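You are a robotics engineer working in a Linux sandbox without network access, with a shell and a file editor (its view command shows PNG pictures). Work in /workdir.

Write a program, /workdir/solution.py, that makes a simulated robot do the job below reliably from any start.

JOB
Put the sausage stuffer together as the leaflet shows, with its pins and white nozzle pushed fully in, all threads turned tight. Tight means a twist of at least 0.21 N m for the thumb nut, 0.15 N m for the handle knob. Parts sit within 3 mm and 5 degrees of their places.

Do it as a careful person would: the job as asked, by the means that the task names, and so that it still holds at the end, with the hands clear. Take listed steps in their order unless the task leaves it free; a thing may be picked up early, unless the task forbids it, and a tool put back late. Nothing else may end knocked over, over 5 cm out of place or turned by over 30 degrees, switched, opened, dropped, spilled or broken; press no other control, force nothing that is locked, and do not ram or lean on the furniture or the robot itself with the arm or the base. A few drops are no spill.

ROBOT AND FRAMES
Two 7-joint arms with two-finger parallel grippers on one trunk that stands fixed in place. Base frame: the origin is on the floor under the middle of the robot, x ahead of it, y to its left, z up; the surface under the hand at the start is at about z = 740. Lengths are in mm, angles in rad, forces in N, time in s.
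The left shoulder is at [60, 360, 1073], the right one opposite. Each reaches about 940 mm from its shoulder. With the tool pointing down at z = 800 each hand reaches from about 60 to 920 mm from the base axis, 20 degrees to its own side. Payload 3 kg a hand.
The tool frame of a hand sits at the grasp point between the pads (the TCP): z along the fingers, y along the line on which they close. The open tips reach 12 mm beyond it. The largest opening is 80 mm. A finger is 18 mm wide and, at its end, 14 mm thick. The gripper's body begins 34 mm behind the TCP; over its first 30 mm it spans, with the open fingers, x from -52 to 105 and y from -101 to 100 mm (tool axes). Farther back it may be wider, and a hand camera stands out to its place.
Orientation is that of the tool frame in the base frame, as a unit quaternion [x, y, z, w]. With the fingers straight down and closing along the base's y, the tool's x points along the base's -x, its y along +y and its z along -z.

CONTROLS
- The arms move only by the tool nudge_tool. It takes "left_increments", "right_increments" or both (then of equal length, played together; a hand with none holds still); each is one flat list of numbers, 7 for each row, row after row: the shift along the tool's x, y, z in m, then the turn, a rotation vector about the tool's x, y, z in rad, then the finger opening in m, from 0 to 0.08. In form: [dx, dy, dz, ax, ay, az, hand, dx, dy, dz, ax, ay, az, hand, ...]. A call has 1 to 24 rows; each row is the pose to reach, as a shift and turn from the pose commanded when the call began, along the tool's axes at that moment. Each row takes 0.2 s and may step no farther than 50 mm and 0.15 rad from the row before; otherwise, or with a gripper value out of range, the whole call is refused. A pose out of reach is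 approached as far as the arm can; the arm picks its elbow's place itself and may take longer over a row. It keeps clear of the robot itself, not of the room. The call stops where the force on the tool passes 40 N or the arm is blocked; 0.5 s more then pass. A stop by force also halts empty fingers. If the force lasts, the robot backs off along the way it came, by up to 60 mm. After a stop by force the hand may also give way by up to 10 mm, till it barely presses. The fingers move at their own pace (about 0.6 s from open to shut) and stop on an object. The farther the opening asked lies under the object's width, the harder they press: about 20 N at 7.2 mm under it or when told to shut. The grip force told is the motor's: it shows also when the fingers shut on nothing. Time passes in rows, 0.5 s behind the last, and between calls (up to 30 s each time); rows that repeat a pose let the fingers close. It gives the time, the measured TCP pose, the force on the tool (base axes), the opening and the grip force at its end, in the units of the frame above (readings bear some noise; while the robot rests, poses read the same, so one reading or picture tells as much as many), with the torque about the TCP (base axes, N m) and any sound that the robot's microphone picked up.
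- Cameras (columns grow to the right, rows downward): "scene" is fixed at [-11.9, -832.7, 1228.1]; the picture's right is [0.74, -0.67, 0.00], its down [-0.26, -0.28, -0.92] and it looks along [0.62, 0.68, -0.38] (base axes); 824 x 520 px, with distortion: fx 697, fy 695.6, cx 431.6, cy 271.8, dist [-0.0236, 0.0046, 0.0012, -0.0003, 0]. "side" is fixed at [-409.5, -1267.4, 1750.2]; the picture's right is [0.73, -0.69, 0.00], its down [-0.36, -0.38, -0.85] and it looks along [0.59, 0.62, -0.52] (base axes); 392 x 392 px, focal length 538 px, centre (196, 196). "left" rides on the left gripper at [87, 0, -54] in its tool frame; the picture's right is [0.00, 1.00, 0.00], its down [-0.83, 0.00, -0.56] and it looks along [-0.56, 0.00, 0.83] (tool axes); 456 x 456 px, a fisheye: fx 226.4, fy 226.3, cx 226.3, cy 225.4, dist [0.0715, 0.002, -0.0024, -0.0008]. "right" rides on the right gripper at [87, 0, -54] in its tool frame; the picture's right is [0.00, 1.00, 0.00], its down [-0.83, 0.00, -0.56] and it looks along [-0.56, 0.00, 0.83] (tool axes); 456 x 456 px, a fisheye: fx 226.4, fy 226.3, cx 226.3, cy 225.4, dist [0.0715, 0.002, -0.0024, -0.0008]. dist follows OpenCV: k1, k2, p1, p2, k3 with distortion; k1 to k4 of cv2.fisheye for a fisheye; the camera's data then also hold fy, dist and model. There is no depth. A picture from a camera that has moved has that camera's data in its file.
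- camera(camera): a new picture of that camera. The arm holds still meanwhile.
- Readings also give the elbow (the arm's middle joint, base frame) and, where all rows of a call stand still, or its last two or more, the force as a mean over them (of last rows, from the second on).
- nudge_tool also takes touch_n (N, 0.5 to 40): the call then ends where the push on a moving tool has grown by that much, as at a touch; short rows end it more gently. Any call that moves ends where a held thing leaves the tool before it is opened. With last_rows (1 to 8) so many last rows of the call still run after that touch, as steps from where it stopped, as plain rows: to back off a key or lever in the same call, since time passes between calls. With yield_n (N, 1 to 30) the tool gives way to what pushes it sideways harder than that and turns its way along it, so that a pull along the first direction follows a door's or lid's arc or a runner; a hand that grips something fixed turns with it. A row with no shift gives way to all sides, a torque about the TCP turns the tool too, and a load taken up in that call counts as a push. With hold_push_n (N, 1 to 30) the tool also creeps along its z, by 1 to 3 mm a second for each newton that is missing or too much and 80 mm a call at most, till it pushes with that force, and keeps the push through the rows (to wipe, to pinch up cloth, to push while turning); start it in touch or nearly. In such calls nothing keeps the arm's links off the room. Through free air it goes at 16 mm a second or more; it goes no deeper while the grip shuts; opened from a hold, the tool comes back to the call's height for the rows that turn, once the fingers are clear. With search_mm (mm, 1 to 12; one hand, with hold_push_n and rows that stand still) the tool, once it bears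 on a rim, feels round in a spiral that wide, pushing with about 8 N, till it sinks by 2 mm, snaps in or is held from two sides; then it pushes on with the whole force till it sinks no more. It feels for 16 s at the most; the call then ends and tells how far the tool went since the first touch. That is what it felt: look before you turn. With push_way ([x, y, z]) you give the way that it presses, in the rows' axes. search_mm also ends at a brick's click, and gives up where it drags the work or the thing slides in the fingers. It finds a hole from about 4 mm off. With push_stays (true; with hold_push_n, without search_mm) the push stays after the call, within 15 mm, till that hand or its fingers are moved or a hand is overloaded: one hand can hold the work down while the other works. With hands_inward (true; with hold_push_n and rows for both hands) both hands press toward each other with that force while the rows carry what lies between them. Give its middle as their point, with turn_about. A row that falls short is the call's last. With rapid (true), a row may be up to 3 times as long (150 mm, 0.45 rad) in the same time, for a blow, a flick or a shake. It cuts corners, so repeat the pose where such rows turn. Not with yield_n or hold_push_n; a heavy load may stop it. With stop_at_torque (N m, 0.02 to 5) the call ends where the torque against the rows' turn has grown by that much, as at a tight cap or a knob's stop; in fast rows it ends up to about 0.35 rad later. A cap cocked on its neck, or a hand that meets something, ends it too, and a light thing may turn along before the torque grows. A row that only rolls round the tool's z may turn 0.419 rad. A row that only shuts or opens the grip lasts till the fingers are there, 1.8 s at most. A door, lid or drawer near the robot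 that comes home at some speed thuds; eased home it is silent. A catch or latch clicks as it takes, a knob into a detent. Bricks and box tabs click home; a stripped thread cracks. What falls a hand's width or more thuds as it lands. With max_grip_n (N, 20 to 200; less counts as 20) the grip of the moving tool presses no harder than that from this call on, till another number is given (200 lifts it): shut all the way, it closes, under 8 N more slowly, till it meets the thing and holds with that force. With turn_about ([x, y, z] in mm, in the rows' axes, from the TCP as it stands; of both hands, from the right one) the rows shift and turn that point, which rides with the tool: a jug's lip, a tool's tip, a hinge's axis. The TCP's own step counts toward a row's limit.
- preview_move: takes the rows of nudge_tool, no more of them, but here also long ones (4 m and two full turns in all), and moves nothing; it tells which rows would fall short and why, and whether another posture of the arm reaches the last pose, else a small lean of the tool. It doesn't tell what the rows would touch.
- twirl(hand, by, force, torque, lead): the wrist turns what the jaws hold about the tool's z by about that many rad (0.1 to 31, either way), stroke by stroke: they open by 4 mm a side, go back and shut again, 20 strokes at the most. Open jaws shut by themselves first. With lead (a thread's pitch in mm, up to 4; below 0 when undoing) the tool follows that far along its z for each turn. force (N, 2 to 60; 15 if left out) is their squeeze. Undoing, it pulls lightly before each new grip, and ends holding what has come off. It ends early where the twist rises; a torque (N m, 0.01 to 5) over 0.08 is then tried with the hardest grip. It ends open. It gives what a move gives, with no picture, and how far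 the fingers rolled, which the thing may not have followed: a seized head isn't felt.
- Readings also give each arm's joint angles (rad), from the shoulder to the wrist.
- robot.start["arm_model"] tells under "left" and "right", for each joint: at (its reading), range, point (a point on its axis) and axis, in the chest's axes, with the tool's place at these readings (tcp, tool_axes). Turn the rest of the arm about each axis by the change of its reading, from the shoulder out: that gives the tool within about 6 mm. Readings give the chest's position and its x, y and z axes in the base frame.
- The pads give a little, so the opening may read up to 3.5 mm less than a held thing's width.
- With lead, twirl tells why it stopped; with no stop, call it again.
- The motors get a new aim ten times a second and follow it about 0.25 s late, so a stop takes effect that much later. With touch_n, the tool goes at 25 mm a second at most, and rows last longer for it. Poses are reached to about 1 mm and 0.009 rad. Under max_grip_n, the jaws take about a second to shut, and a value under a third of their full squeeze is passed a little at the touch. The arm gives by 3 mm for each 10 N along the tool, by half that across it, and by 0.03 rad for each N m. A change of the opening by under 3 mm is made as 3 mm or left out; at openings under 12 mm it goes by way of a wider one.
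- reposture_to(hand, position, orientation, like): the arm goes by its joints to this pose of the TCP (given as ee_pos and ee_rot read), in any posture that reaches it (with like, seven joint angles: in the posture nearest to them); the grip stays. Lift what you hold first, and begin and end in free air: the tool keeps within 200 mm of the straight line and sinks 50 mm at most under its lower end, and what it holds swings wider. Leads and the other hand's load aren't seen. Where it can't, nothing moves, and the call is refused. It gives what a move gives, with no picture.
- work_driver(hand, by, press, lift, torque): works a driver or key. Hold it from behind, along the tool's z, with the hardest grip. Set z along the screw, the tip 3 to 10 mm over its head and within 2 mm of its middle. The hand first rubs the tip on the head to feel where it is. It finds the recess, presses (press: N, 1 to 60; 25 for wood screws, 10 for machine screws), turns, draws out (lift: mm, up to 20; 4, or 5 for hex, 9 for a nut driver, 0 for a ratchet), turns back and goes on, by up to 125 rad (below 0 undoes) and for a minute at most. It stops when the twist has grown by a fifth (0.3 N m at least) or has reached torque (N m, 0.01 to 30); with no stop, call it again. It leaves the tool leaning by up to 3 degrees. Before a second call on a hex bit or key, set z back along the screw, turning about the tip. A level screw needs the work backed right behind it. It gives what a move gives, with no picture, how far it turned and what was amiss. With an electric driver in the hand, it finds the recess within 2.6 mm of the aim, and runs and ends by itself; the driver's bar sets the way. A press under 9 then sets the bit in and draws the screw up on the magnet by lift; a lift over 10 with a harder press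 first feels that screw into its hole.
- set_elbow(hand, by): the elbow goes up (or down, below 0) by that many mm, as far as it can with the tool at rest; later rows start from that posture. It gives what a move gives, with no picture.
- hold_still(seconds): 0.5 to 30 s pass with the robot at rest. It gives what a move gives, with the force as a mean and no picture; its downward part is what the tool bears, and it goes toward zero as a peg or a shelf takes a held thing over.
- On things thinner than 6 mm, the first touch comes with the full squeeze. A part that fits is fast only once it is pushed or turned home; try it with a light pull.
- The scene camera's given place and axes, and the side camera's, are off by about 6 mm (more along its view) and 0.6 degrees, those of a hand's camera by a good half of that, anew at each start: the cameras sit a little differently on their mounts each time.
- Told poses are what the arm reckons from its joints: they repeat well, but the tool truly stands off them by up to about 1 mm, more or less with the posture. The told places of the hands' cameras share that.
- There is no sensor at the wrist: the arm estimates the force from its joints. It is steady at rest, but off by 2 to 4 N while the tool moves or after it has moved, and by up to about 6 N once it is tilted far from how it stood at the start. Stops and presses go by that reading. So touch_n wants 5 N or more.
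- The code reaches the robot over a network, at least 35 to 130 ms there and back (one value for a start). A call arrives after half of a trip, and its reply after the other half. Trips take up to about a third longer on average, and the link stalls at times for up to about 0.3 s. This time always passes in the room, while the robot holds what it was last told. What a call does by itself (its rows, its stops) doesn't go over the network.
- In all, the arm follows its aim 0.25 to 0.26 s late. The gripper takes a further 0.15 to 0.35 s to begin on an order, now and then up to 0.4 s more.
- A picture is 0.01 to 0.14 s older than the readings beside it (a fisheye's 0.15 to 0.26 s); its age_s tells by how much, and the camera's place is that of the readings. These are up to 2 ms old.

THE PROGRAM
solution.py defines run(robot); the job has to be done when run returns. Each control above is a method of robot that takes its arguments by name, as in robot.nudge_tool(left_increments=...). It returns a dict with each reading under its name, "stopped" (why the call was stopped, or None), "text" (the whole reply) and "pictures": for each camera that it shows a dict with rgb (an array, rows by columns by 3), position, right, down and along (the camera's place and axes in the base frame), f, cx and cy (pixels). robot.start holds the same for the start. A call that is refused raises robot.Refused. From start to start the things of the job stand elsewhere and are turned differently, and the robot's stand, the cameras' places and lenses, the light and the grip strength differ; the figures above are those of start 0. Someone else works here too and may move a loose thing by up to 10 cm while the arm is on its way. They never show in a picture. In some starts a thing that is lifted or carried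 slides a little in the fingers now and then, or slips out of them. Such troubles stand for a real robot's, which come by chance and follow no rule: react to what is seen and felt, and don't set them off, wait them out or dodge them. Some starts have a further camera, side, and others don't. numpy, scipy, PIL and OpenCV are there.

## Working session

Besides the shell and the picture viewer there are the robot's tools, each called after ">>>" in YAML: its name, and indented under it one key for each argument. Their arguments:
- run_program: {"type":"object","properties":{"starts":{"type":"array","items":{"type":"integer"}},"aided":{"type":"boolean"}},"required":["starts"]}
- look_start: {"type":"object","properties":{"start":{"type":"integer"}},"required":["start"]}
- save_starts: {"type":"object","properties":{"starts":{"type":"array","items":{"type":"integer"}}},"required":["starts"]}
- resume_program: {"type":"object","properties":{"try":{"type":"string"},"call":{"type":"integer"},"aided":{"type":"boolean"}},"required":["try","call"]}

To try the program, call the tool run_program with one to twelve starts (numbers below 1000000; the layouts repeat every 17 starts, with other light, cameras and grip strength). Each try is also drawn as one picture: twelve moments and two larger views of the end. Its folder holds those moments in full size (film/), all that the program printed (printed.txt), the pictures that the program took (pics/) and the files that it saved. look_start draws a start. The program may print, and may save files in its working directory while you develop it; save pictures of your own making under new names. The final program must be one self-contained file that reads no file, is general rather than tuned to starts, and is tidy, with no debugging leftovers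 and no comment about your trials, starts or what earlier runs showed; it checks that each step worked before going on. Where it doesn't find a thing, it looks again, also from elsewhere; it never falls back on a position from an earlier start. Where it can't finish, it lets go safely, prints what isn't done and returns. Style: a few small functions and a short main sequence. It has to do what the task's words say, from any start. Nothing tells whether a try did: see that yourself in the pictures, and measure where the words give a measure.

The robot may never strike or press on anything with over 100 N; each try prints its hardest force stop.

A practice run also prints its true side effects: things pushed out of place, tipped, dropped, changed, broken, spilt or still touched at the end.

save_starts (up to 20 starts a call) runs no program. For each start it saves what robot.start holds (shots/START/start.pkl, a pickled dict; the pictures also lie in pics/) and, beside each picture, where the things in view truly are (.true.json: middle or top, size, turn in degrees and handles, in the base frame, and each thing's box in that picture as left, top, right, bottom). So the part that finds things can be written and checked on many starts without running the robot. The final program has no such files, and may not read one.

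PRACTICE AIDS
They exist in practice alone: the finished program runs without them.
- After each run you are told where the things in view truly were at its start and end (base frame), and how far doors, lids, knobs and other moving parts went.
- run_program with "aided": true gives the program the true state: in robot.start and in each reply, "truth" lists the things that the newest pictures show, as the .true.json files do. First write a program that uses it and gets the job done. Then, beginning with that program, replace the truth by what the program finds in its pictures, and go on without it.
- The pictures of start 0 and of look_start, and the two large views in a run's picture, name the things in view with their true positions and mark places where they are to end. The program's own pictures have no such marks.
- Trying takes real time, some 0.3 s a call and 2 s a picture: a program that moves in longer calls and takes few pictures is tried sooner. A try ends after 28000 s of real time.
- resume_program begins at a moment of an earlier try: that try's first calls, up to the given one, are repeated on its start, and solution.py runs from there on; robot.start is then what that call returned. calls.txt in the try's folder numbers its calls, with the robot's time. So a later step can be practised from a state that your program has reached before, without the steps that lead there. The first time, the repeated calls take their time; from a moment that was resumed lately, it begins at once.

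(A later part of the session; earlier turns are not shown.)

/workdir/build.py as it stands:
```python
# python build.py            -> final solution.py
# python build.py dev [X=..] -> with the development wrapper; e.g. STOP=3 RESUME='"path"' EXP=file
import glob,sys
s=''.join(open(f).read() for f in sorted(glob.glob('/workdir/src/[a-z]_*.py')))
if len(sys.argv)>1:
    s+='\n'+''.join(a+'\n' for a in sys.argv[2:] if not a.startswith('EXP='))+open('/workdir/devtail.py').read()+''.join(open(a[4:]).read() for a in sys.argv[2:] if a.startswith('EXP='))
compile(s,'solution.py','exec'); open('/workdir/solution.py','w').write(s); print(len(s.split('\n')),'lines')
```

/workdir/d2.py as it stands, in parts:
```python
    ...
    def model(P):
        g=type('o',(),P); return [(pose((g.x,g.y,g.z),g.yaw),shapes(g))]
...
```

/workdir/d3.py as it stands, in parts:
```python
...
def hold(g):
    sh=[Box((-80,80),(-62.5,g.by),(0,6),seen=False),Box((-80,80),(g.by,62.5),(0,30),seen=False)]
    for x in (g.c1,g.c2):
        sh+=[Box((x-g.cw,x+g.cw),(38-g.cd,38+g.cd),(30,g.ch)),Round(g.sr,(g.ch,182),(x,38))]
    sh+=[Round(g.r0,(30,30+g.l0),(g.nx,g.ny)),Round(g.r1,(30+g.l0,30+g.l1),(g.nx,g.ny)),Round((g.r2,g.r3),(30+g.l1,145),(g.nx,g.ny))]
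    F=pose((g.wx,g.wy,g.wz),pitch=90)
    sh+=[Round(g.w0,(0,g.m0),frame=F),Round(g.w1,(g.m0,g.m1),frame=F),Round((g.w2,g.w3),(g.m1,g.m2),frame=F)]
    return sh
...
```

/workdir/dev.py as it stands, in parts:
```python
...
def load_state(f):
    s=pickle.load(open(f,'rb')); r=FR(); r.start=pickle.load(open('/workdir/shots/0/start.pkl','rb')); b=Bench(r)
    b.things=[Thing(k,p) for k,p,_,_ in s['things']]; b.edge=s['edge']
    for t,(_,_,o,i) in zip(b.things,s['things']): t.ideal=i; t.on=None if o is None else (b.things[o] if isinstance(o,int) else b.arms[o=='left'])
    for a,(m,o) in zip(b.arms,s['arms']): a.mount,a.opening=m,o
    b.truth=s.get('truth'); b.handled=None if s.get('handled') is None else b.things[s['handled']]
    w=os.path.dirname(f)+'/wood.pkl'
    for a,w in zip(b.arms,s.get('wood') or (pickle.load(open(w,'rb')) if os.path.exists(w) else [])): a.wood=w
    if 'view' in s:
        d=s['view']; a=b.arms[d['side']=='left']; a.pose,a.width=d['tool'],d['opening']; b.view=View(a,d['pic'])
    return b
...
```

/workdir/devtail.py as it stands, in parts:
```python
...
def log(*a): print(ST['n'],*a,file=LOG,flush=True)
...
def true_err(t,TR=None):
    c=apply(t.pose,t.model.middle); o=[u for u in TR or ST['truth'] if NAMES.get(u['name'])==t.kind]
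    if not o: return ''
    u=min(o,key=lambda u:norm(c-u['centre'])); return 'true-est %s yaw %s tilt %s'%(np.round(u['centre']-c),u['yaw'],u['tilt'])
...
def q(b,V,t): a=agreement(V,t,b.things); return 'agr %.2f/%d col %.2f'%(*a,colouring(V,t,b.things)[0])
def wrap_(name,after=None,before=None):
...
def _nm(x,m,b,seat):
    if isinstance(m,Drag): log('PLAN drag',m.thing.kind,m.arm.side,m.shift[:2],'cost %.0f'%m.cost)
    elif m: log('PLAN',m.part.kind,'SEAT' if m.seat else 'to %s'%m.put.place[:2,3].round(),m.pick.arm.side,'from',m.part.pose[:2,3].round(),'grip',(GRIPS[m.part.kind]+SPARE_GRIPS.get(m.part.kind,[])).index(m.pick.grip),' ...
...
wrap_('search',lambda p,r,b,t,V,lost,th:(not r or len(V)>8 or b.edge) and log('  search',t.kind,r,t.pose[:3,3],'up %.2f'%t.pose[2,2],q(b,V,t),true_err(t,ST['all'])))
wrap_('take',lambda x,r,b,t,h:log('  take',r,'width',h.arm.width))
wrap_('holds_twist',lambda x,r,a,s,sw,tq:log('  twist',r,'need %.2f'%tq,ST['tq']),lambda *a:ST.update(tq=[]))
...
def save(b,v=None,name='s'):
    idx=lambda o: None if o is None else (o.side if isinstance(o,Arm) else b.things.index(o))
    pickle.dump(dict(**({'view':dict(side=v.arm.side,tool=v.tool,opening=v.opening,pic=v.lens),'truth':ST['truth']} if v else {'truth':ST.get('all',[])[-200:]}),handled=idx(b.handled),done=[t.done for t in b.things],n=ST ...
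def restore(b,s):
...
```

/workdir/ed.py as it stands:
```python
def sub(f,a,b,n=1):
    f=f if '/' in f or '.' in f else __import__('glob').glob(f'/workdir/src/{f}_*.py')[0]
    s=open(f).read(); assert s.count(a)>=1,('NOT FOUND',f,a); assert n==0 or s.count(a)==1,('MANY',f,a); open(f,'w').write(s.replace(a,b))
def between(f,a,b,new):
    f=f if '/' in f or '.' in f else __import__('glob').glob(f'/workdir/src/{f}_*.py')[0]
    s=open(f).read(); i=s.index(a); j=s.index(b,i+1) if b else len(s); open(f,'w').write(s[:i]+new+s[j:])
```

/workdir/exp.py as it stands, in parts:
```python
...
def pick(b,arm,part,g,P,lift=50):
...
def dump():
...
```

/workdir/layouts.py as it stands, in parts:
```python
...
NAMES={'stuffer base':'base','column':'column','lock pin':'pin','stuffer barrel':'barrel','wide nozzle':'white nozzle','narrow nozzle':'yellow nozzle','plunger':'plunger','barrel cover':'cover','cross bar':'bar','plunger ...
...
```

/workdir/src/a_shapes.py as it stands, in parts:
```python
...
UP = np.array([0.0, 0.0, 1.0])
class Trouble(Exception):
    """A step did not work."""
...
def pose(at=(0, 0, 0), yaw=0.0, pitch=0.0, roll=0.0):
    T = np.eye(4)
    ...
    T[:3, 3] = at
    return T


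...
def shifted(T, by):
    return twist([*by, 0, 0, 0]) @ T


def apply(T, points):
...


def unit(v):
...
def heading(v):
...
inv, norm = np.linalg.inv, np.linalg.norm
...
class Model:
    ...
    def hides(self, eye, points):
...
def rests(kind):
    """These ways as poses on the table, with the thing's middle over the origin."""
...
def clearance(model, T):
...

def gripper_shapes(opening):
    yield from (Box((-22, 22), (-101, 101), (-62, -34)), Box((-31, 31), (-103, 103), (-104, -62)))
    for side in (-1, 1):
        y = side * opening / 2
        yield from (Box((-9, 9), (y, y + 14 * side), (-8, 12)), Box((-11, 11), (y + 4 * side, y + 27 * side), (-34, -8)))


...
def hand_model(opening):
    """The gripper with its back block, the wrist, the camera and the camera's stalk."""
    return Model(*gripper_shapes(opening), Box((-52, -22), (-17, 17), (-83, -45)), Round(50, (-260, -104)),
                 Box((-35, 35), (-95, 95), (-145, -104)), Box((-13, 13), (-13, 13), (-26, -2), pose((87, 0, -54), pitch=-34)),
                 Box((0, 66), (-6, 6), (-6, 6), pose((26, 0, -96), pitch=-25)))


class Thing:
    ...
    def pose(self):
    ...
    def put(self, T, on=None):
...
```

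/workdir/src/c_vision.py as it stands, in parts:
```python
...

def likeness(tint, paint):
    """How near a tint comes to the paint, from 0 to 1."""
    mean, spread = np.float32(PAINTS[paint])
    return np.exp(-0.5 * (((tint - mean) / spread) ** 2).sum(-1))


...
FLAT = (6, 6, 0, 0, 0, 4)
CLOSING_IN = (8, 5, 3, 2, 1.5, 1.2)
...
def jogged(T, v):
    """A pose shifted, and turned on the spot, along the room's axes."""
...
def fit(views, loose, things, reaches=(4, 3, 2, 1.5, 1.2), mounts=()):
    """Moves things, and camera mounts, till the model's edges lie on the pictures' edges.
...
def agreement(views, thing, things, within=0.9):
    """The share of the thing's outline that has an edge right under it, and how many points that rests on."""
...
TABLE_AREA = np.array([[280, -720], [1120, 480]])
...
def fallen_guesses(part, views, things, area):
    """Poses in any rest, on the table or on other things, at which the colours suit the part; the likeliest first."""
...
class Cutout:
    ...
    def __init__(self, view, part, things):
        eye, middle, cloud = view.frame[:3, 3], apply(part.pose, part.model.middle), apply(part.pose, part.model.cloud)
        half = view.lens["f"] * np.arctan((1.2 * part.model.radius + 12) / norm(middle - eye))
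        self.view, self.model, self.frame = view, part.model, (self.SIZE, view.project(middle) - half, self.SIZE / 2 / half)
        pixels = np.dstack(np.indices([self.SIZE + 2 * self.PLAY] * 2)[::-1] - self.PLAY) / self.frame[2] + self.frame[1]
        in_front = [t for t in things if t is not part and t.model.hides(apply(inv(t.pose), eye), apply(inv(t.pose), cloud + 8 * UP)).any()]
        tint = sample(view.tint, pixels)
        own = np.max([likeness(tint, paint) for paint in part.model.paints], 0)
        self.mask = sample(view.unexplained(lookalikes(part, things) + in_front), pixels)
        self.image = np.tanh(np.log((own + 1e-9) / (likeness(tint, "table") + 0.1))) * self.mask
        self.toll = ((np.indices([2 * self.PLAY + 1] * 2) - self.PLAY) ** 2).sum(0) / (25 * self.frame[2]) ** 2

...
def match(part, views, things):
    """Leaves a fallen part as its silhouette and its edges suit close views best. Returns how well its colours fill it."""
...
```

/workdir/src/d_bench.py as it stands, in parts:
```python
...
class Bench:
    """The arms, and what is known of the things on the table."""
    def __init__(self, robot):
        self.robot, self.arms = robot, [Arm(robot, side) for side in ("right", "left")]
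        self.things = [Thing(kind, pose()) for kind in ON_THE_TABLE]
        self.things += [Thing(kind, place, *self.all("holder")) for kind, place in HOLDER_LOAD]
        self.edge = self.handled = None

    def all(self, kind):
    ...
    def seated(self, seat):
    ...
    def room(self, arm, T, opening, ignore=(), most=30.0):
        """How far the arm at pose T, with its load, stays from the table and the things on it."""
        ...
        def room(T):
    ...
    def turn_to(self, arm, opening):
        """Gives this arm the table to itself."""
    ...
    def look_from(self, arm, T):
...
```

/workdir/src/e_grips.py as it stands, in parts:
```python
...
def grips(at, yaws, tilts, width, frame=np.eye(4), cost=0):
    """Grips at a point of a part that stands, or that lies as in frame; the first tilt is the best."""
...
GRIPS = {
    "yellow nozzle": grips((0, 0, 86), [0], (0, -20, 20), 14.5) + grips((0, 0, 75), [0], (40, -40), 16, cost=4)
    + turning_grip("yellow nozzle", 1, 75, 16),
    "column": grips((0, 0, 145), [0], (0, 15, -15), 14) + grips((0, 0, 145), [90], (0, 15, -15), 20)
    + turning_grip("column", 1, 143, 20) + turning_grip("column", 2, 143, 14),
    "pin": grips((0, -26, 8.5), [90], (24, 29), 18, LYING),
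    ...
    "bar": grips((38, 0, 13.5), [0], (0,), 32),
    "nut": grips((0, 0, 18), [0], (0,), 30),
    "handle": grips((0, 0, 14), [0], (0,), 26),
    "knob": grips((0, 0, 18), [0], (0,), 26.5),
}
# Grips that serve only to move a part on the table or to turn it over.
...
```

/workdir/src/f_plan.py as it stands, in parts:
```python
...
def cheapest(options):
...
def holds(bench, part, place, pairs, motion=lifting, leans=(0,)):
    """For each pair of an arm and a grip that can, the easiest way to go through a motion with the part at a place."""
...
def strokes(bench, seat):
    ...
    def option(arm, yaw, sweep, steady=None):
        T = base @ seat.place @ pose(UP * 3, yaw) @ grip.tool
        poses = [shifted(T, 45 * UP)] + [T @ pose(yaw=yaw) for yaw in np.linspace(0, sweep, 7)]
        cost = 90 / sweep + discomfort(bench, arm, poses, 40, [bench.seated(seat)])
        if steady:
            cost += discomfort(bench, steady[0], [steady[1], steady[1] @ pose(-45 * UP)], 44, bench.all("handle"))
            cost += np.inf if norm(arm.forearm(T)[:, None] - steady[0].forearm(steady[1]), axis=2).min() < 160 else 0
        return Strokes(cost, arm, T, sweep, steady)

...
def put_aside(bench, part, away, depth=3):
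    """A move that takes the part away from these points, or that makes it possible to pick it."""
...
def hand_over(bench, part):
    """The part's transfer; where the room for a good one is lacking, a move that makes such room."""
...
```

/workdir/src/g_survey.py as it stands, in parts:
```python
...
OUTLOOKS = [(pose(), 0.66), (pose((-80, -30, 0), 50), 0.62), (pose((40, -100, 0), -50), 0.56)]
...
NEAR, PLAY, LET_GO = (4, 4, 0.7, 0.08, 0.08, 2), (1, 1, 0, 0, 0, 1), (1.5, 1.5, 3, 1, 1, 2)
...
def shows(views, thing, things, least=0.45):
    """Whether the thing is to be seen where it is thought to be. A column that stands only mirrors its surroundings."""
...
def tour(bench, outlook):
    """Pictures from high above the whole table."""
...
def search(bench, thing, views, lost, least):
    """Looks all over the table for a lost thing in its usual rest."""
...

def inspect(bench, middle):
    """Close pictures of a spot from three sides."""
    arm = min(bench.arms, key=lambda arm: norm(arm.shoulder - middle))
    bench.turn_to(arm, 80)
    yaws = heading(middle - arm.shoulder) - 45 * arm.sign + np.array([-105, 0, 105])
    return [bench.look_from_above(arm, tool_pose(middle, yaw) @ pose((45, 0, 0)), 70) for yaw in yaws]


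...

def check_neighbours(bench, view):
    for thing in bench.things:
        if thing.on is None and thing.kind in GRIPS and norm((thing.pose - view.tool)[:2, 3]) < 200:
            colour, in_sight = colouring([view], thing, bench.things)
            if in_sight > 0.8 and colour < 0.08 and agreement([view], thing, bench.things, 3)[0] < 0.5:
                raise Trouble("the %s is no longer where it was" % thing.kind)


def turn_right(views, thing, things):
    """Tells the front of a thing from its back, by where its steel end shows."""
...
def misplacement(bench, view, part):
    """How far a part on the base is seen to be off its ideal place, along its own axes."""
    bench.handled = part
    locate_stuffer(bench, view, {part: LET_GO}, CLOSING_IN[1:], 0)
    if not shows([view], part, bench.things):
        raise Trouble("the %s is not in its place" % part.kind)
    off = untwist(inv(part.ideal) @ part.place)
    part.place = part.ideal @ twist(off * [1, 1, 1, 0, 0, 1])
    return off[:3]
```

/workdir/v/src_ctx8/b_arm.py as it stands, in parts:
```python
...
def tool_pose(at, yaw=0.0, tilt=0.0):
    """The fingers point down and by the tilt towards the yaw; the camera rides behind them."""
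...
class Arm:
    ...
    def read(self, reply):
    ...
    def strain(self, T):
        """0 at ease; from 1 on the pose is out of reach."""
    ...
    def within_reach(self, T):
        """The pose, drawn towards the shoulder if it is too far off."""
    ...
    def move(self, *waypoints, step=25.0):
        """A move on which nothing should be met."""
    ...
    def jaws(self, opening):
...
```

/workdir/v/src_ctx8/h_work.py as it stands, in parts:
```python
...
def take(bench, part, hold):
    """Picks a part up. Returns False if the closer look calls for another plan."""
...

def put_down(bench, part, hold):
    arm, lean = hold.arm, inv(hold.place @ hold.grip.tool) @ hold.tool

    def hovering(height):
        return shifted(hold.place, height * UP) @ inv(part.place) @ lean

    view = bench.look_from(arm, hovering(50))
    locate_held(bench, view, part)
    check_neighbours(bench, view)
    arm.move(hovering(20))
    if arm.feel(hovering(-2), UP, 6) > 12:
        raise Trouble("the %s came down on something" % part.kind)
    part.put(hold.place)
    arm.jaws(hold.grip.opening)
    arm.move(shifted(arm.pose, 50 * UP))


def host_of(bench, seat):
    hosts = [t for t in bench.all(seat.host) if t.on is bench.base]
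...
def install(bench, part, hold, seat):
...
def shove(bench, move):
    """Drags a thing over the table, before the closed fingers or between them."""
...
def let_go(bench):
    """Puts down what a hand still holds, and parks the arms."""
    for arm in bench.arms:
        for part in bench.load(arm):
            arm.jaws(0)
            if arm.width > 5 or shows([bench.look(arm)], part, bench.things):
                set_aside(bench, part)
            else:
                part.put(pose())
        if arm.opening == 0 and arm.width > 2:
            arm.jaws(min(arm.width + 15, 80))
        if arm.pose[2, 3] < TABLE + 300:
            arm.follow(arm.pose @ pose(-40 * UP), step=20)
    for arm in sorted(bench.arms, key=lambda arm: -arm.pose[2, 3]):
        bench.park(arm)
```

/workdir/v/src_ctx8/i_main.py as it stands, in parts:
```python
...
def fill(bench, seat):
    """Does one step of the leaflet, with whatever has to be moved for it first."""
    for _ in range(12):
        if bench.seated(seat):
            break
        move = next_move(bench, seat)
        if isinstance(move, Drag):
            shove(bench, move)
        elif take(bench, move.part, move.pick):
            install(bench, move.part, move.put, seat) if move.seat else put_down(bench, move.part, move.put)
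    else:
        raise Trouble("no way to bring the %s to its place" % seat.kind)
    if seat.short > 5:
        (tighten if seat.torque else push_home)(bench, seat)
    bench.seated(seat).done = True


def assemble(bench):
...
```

```bash
cd /workdir && export OMP_NUM_THREADS=1 && python - <<'E'
from ed import *
between('g','def inspect(','def check_neighbours','''def inspect(bench, part):
    """Close pictures of a part from three sides, as flat as there is room for."""
    middle, others = apply(part.pose, part.model.middle), [t for t in bench.things if t is not part]
    arm = min(bench.arms, key=lambda arm: norm(arm.shoulder - middle))
    bench.turn_to(arm, 80)

    def is_good(T):
        return arm.strain(T) < 1 and bench.room(arm, T, 80) > 25 and not hiders(others, apply(T, CAMERA), [middle + 5 * UP])

    for yaw in heading(middle - arm.shoulder) - 45 * arm.sign + np.array([-105, 0, 105]):
        poses = [arm.within_reach(pose(middle, yaw + turn) @ tool_pose((-15 - part.model.radius, 0, height), 0, tilt))
                 for height in range(int(25 + part.model.radius), 400, 25) for tilt in (20, 0) for turn in (0, 25, -25)]
        yield bench.look_from(arm, next(filter(is_good, poses), poses[-1]))


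def examine(bench, part):
    """Finds out from close by how a part lies that may have fallen. Tells whether it was made out."""
    views, before = list(inspect(bench, part)), part.pose
    fit(views, {part: FLAT}, bench.things, CLOSING_IN)
    if shows(views, part, bench.things, 0.78) or match(part, views, bench.things) > 0.4 or agreement(views, part, bench.things)[0] > 0.5:
        return True
    part.put(before)
    return False


def recover(bench, part, views, tried):
    """Examines the next two places where the views show the colours of a part that may lie anyhow."""
    before, most = (part.place, part.on), len(tried) + 2
    for guess in fallen_guesses(part, views, bench.things, TABLE_AREA):
        if len(tried) < most and all(norm((guess - other)[:2, 3]) > 50 + part.model.radius for other in tried):
            tried.append(guess)
            part.put(guess)
            if examine(bench, part):
                return True
    part.place, part.on = before
    return False


def survey(bench):
    """Finds out where everything is, and looks again from elsewhere while something is missing."""
    views, lost, tried = [], [t for t in bench.things if t.on is None or t is bench.handled], collections.defaultdict(list)
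    for outlook, least in OUTLOOKS:
        views += tour(bench, outlook)
        for thing in lost:
            fit(views, {thing: PLAY if thing.on else FLAT}, bench.things)
        lost = [t for t in lost if not shows(views, t, bench.things, least - (0.1 if t.on else 0))]
        for thing in list(lost):
            if search(bench, thing, views, lost, least):
                lost.remove(thing)
        for part in [t for t in lost if t.kind in GRIPS and (lost == [bench.handled] or outlook is OUTLOOKS[-1][0])]:
            if recover(bench, part, views, tried[part]):
                lost.remove(part)
        if not lost:
            break
    else:
        raise Trouble("cannot find the " + ", ".join(t.kind for t in lost))
    flat = [t for t in bench.things if t.on is None and not tried[t]]
    for thing in flat:
        turn_right(views, thing, bench.things)
    fit(views, {t: FLAT for t in flat if t.kind != "leaflet"}, bench.things, (2, 1.5, 1.2), bench.arms)
    if bench.handled in flat:
        examine(bench, bench.handled)
    bench.edge, bench.handled = bench.edge or min(apply(t.pose, t.model.cloud)[:, 0].min() for t in bench.things), None


''')
sub('c','''        in_front = [t for t in things if t is not part and t.model.hides(apply(inv(t.pose), eye), apply(inv(t.pose), cloud + 8 * UP)).any()]
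''','''        in_front = hiders([t for t in things if t is not part], eye, cloud + 8 * UP)
''')
sub('c','''def likeness(tint, paint):''','''def hiders(things, eye, points):
    return [t for t in things if t.model.hides(apply(inv(t.pose), eye), apply(inv(t.pose), points)).any()]


def likeness(tint, paint):''')
sub('a','''def gripper_shapes(opening):''','''CAMERA = (87, 0, -54)


def gripper_shapes(opening):''')
sub('a','''pose((87, 0, -54), pitch=-34)''','''pose(CAMERA, pitch=-34)''')
sub('h','''                part.put(pose())''','''                part.put(shifted(part.pose, -1000 * UP))''')
sub('h','''    part.put(hold.place)
    arm.jaws(hold.grip.opening)
    arm.move(shifted(arm.pose, 50 * UP))
''','''    part.put(hold.place)
    arm.jaws(hold.grip.opening)
    arm.move(shifted(arm.pose, 50 * UP))
    if is_turned_over and not examine(bench, part):
        raise Trouble("the %s is no longer where it was" % part.kind)
''')
sub('h','def put_down(bench, part, hold):','def put_down(bench, part, hold, is_turned_over=False):')
sub('i','''            install(bench, move.part, move.put, seat) if move.seat else put_down(bench, move.part, move.put)
''','''            if move.seat:
                install(bench, move.part, move.put, seat)
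            else:
                put_down(bench, move.part, move.put, abs(move.pick.place - move.put.place)[2, 2] > 0.2)
            bench.handled = None
''')
sub('e','''    "nut": grips((0, 0, 18), [0], (0,), 30),
''','''    "nut": grips((0, 0, 15), [0], (0,), 30),
''')
sub('e','''    "knob": grips((0, 0, 18), [0], (0,), 26.5),
''','''    "knob": grips((0, 0, 15), [0], (0,), 26.5),
''')
sub('f','pose(UP * 3, yaw)','pose(UP * 6, yaw)')
s=open('devtail.py').read()
s=s.replace("wrap_('take',","""def _ex(p,r,b,t):
    log('  examine',t.kind,r,'at',apply(t.pose,t.model.middle),'tip %.0f'%np.degrees(np.arccos(np.clip(t.pose[2,2],-1,1))),ST.pop('fill',''),q(b,ST['iv'],t),true_err(t))
    pickle.dump([dict(side=v.arm.side,tool=v.tool,opening=v.opening,pic=v.lens,truth=ST['truth']) for v in ST['iv']],open(f"iv{ST['n']}.pkl",'wb')); save(b,None,'e')
wrap_('examine',_ex)
wrap_('match',lambda p,r,*a:ST.update(fill='fill %.2f'%r))
_insp=inspect
def inspect(b,t): ST['iv']=list(_insp(b,t)); return ST['iv']
wrap_('take',""")
open('devtail.py','w').write(s)
E
grep -n "turn_right" src/*; python build.py; cat sim.py | head -70
```

```text
src/g_survey.py:39:    turn_right(views, thing, known)
src/g_survey.py:106:        turn_right(views, thing, bench.things)
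src/g_survey.py:121:def turn_right(views, thing, things):
src/g_survey.py:139:        turn_right([view], thing, bench.things)
1767 lines
exec(open('/workdir/dev.py').read())
import time,sys
class FR: pass
def bench_for(k):
    f=sorted(glob.glob(f'/workdir/states/{k}.pkl'))
    if f: return load_state(f[0])
    r=FR(); r.start=pickle.load(open(f'/workdir/shots/{k%17}/start.pkl','rb'))
    f=sorted(glob.glob(f'/workdir/runs/*_start{k%17+17}/truth.pkl'))
    b=Bench(r); b.things=things_from(pickle.load(open(f[0],'rb'))['truth'] if f else truth_list(k))
    if not b.all('leaflet'): b.things.append(Thing('leaflet',pose((max(b.all('base')[0].pose[0,3]+250,900),-150,740),-90)))
    b.things.sort(key=lambda t:t.kind!='base'); b.edge=min(apply(t.pose,t.model.cloud)[:,0].min() for t in b.things); return b

if __name__=='__main__':
  for k in map(int,sys.argv[1:]):
    b=bench_for(k); t0=time.time()
    s=f'{k} base {b.base.pose[:2,3].round()} {heading(b.base.pose[:,0]):.0f}: '
    try:
      for seat in SEATS:
        for n in range(12):
            m=next_move(b,seat)
            if isinstance(m,Drag):
                s+='DRAG %s %s '%(m.thing.kind,m.shift[:2].round()); s+='(o%d c%.0f) '%(m.opening,m.cost); m.thing.put(shifted(m.thing.pose,m.shift)); continue
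            s+='%s%s:%s%.0f '%('' if m.seat else '>',m.part.kind[:4],m.pick.arm.side[0],m.cost)
            m.part.put(m.put.place,b.base if m.seat else None)
            if m.seat: break
        else: raise Trouble('loop')
        if seat.torque: q=strokes(b,seat); s+='(%s%d) '%(q.arm.side[0],q.sweep)
    except Trouble as e: s+='TROUBLE %s %s'%(seat.kind,e)
    print(s,'%.0fs'%(time.time()-t0),flush=True)
```

```bash
cd /workdir && export OMP_NUM_THREADS=1 && grep -n "handled" src/* dev.py devtail.py | cut -c1-170; python - <<'E'
from ed import *
sub('d','''        self.edge = self.handled = None
''','''        self.edge, self.doubtful = None, set()  # the near edge of the room on the table; the parts that may have fallen
''')
sub('g','t.on is None or t is bench.handled]','t.on is None or t in bench.doubtful]')
sub('g','(lost == [bench.handled] or outlook','(set(lost) <= bench.doubtful or outlook')
sub('g','''    if bench.handled in flat:
        examine(bench, bench.handled)
    bench.edge, bench.handled = bench.edge or min(apply(t.pose, t.model.cloud)[:, 0].min() for t in bench.things), None
''','''    for part in bench.doubtful.intersection(flat):
        examine(bench, part)
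    bench.doubtful.update(t for t in tried if tried[t])
    bench.edge = bench.edge or min(apply(t.pose, t.model.cloud)[:, 0].min() for t in bench.things)
''')
sub('g','    bench.handled = part\n','    bench.doubtful.add(part)\n')
sub('h','    bench.handled = part\n','    bench.doubtful.add(part)\n')
sub('h','''    if is_turned_over and not examine(bench, part):
        raise Trouble("the %s is no longer where it was" % part.kind)
''','''    if not is_turned_over:
        bench.doubtful.discard(part)
    elif not examine(bench, part):
        raise Trouble("the %s is no longer where it was" % part.kind)
''')
sub('i','''            bench.handled = None
''','')
sub('i','''    bench.seated(seat).done = True
''','''    bench.seated(seat).done = True
    bench.doubtful.discard(bench.seated(seat))
''')
sub('devtail.py','handled=idx(b.handled)','doubtful=[idx(t) for t in b.doubtful]')
sub('devtail.py',"b.handled=None if s.get('handled') is None else b.things[s['handled']]","b.doubtful={b.things[i] for i in s.get('doubtful',[])}")
E
cat > v/x_rec.py <<'E'

def experiment(R):
    rng=np.random.default_rng(int(R.start['left_ee_pos'][0]*1000+R.start['right_ee_pos'][1]*10)%100000+3)
    b=Bench(R); survey(b); n=0
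    for t in [b.things[i] for i in rng.permutation(len(b.things)) if b.things[i].kind in globals().get('KINDS',('nut','knob'))]:
        if n>=globals().get('NDROP',2): break
        h=cheapest(x._replace(cost=x.cost+x.grip.cost) for x in holds(b,t,t.pose,itertools.product(b.arms,GRIPS[t.kind])))
        try:
            if not h or not take(b,t,h): log('SKIP',t.kind); continue
        except Trouble as e:
            log('TROUBLE0',e)
        else:
            a=h.arm; T=shifted(a.pose,UP*rng.uniform(-10,40))
            for _ in range(20):
                P=jogged(T,np.r_[0,0,0,unit(np.r_[rng.normal(size=2),0])*rng.uniform(.3,.9)])
                if a.strain(P)<.9 and b.room(a,P,50)>10: T=P; break
            a.move(T); a.jaws(50); a.read(R.hold_still(seconds=2))
        n+=1; log('DROP',t.kind,t.pose[:3,3])
        for tries in range(4):
            try:
                let_go(b); survey(b)
                for _ in range(5):
                    t=next((u for u in b.doubtful if abs(u.pose[2,2]-rests(u.kind)[0][2,2])>.05 or clearance(u.model,u.pose)>2),None)
                    if not t: break
                    m=hand_over(b,t) or put_aside(b,t,[]); _nm(0,m,b,None)
                    if not m: raise Trouble('no move')
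                    if isinstance(m,Drag): shove(b,m)
                    elif take(b,m.part,m.pick): put_down(b,m.part,m.put,abs(m.pick.place-m.put.place)[2,2]>.2)
                log('RECOVERED'); b.doubtful.clear(); break
            except Trouble as e: log('TROUBLE',e)
        else: log('GAVE UP'); break
    let_go(b); ST['all']=[]; tour(b,pose())
    log('FINAL',{(u['name'],u['tilt'],u['centre'][2]) for u in ST['all'] if NAMES.get(u['name']) in globals().get('KINDS',('nut','knob'))})
E
python build.py dev EXP=v/x_rec.py MAXSB=20 MAXCALLS=500 MAXT=2400 && python sim.py 0 3 6
```

```text
src/d_bench.py:12:        self.edge = self.handled = None
src/g_survey.py:88:    views, lost, tried = [], [t for t in bench.things if t.on is None or t is bench.handled], collections.defaultdict(list)
src/g_survey.py:97:        for part in [t for t in lost if t.kind in GRIPS and (lost == [bench.handled] or outlook is OUTLOOKS[-1][0])]:
src/g_survey.py:108:    if bench.handled in flat:
src/g_survey.py:109:        examine(bench, bench.handled)
src/g_survey.py:110:    bench.edge, bench.handled = bench.edge or min(apply(t.pose, t.model.cloud)[:, 0].min() for t in bench.things), None
src/g_survey.py:184:    bench.handled = part
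src/h_work.py:13:    bench.handled = part
src/i_main.py:18:            bench.handled = None
dev.py:52:    b.truth=s.get('truth'); b.handled=None if s.get('handled') is None else b.things[s['handled']]
devtail.py:87:    pickle.dump(dict(**({'view':dict(side=v.arm.side,tool=v.tool,opening=v.opening,pic=v.lens),'truth':ST['truth']} if v else {'truth':ST.get('all',[])[-200
devtail.py:94:    b.handled=None if s.get('handled') is None else b.things[s['handled']]
1931 lines
0 base [ 640. -150.] -90: >nut:l10 yell:r3 colu:l1 colu:r8 >pin:l8 pin:l3 >barr:r0 >pin:l13 pin:r4 barr:r0 whit:r4 plun:r0 cove:r2 bar:r10 nut:r2 (r135) >nut:l3 nut:r2 (r135) hand:r2 knob:r2 (l90)  23s
3 base [679. -28.] -175: >pin:l15 DRAG base [-30   0] (o0 c0) yell:l3 colu:l4 colu:l0 pin:l4 pin:l3 barr:r0 whit:l7 plun:r0 cove:r6 bar:l5 nut:r5 (r135) >nut:r4 nut:r2 (r90) hand:r2 knob:r3 (l45)  20s
6 base [713. -76.] -86: DRAG base [-30   0] (o0 c0) >pin:r8 yell:l10 colu:l5 colu:l7 pin:r3 >pin:r6 pin:r3 barr:r1 whit:l8 plun:r1 cove:r2 bar:l12 nut:r3 (l135) >nut:r4 nut:r2 (r135) hand:r3 >knob:r4 knob:r2 (l90)  20s
```

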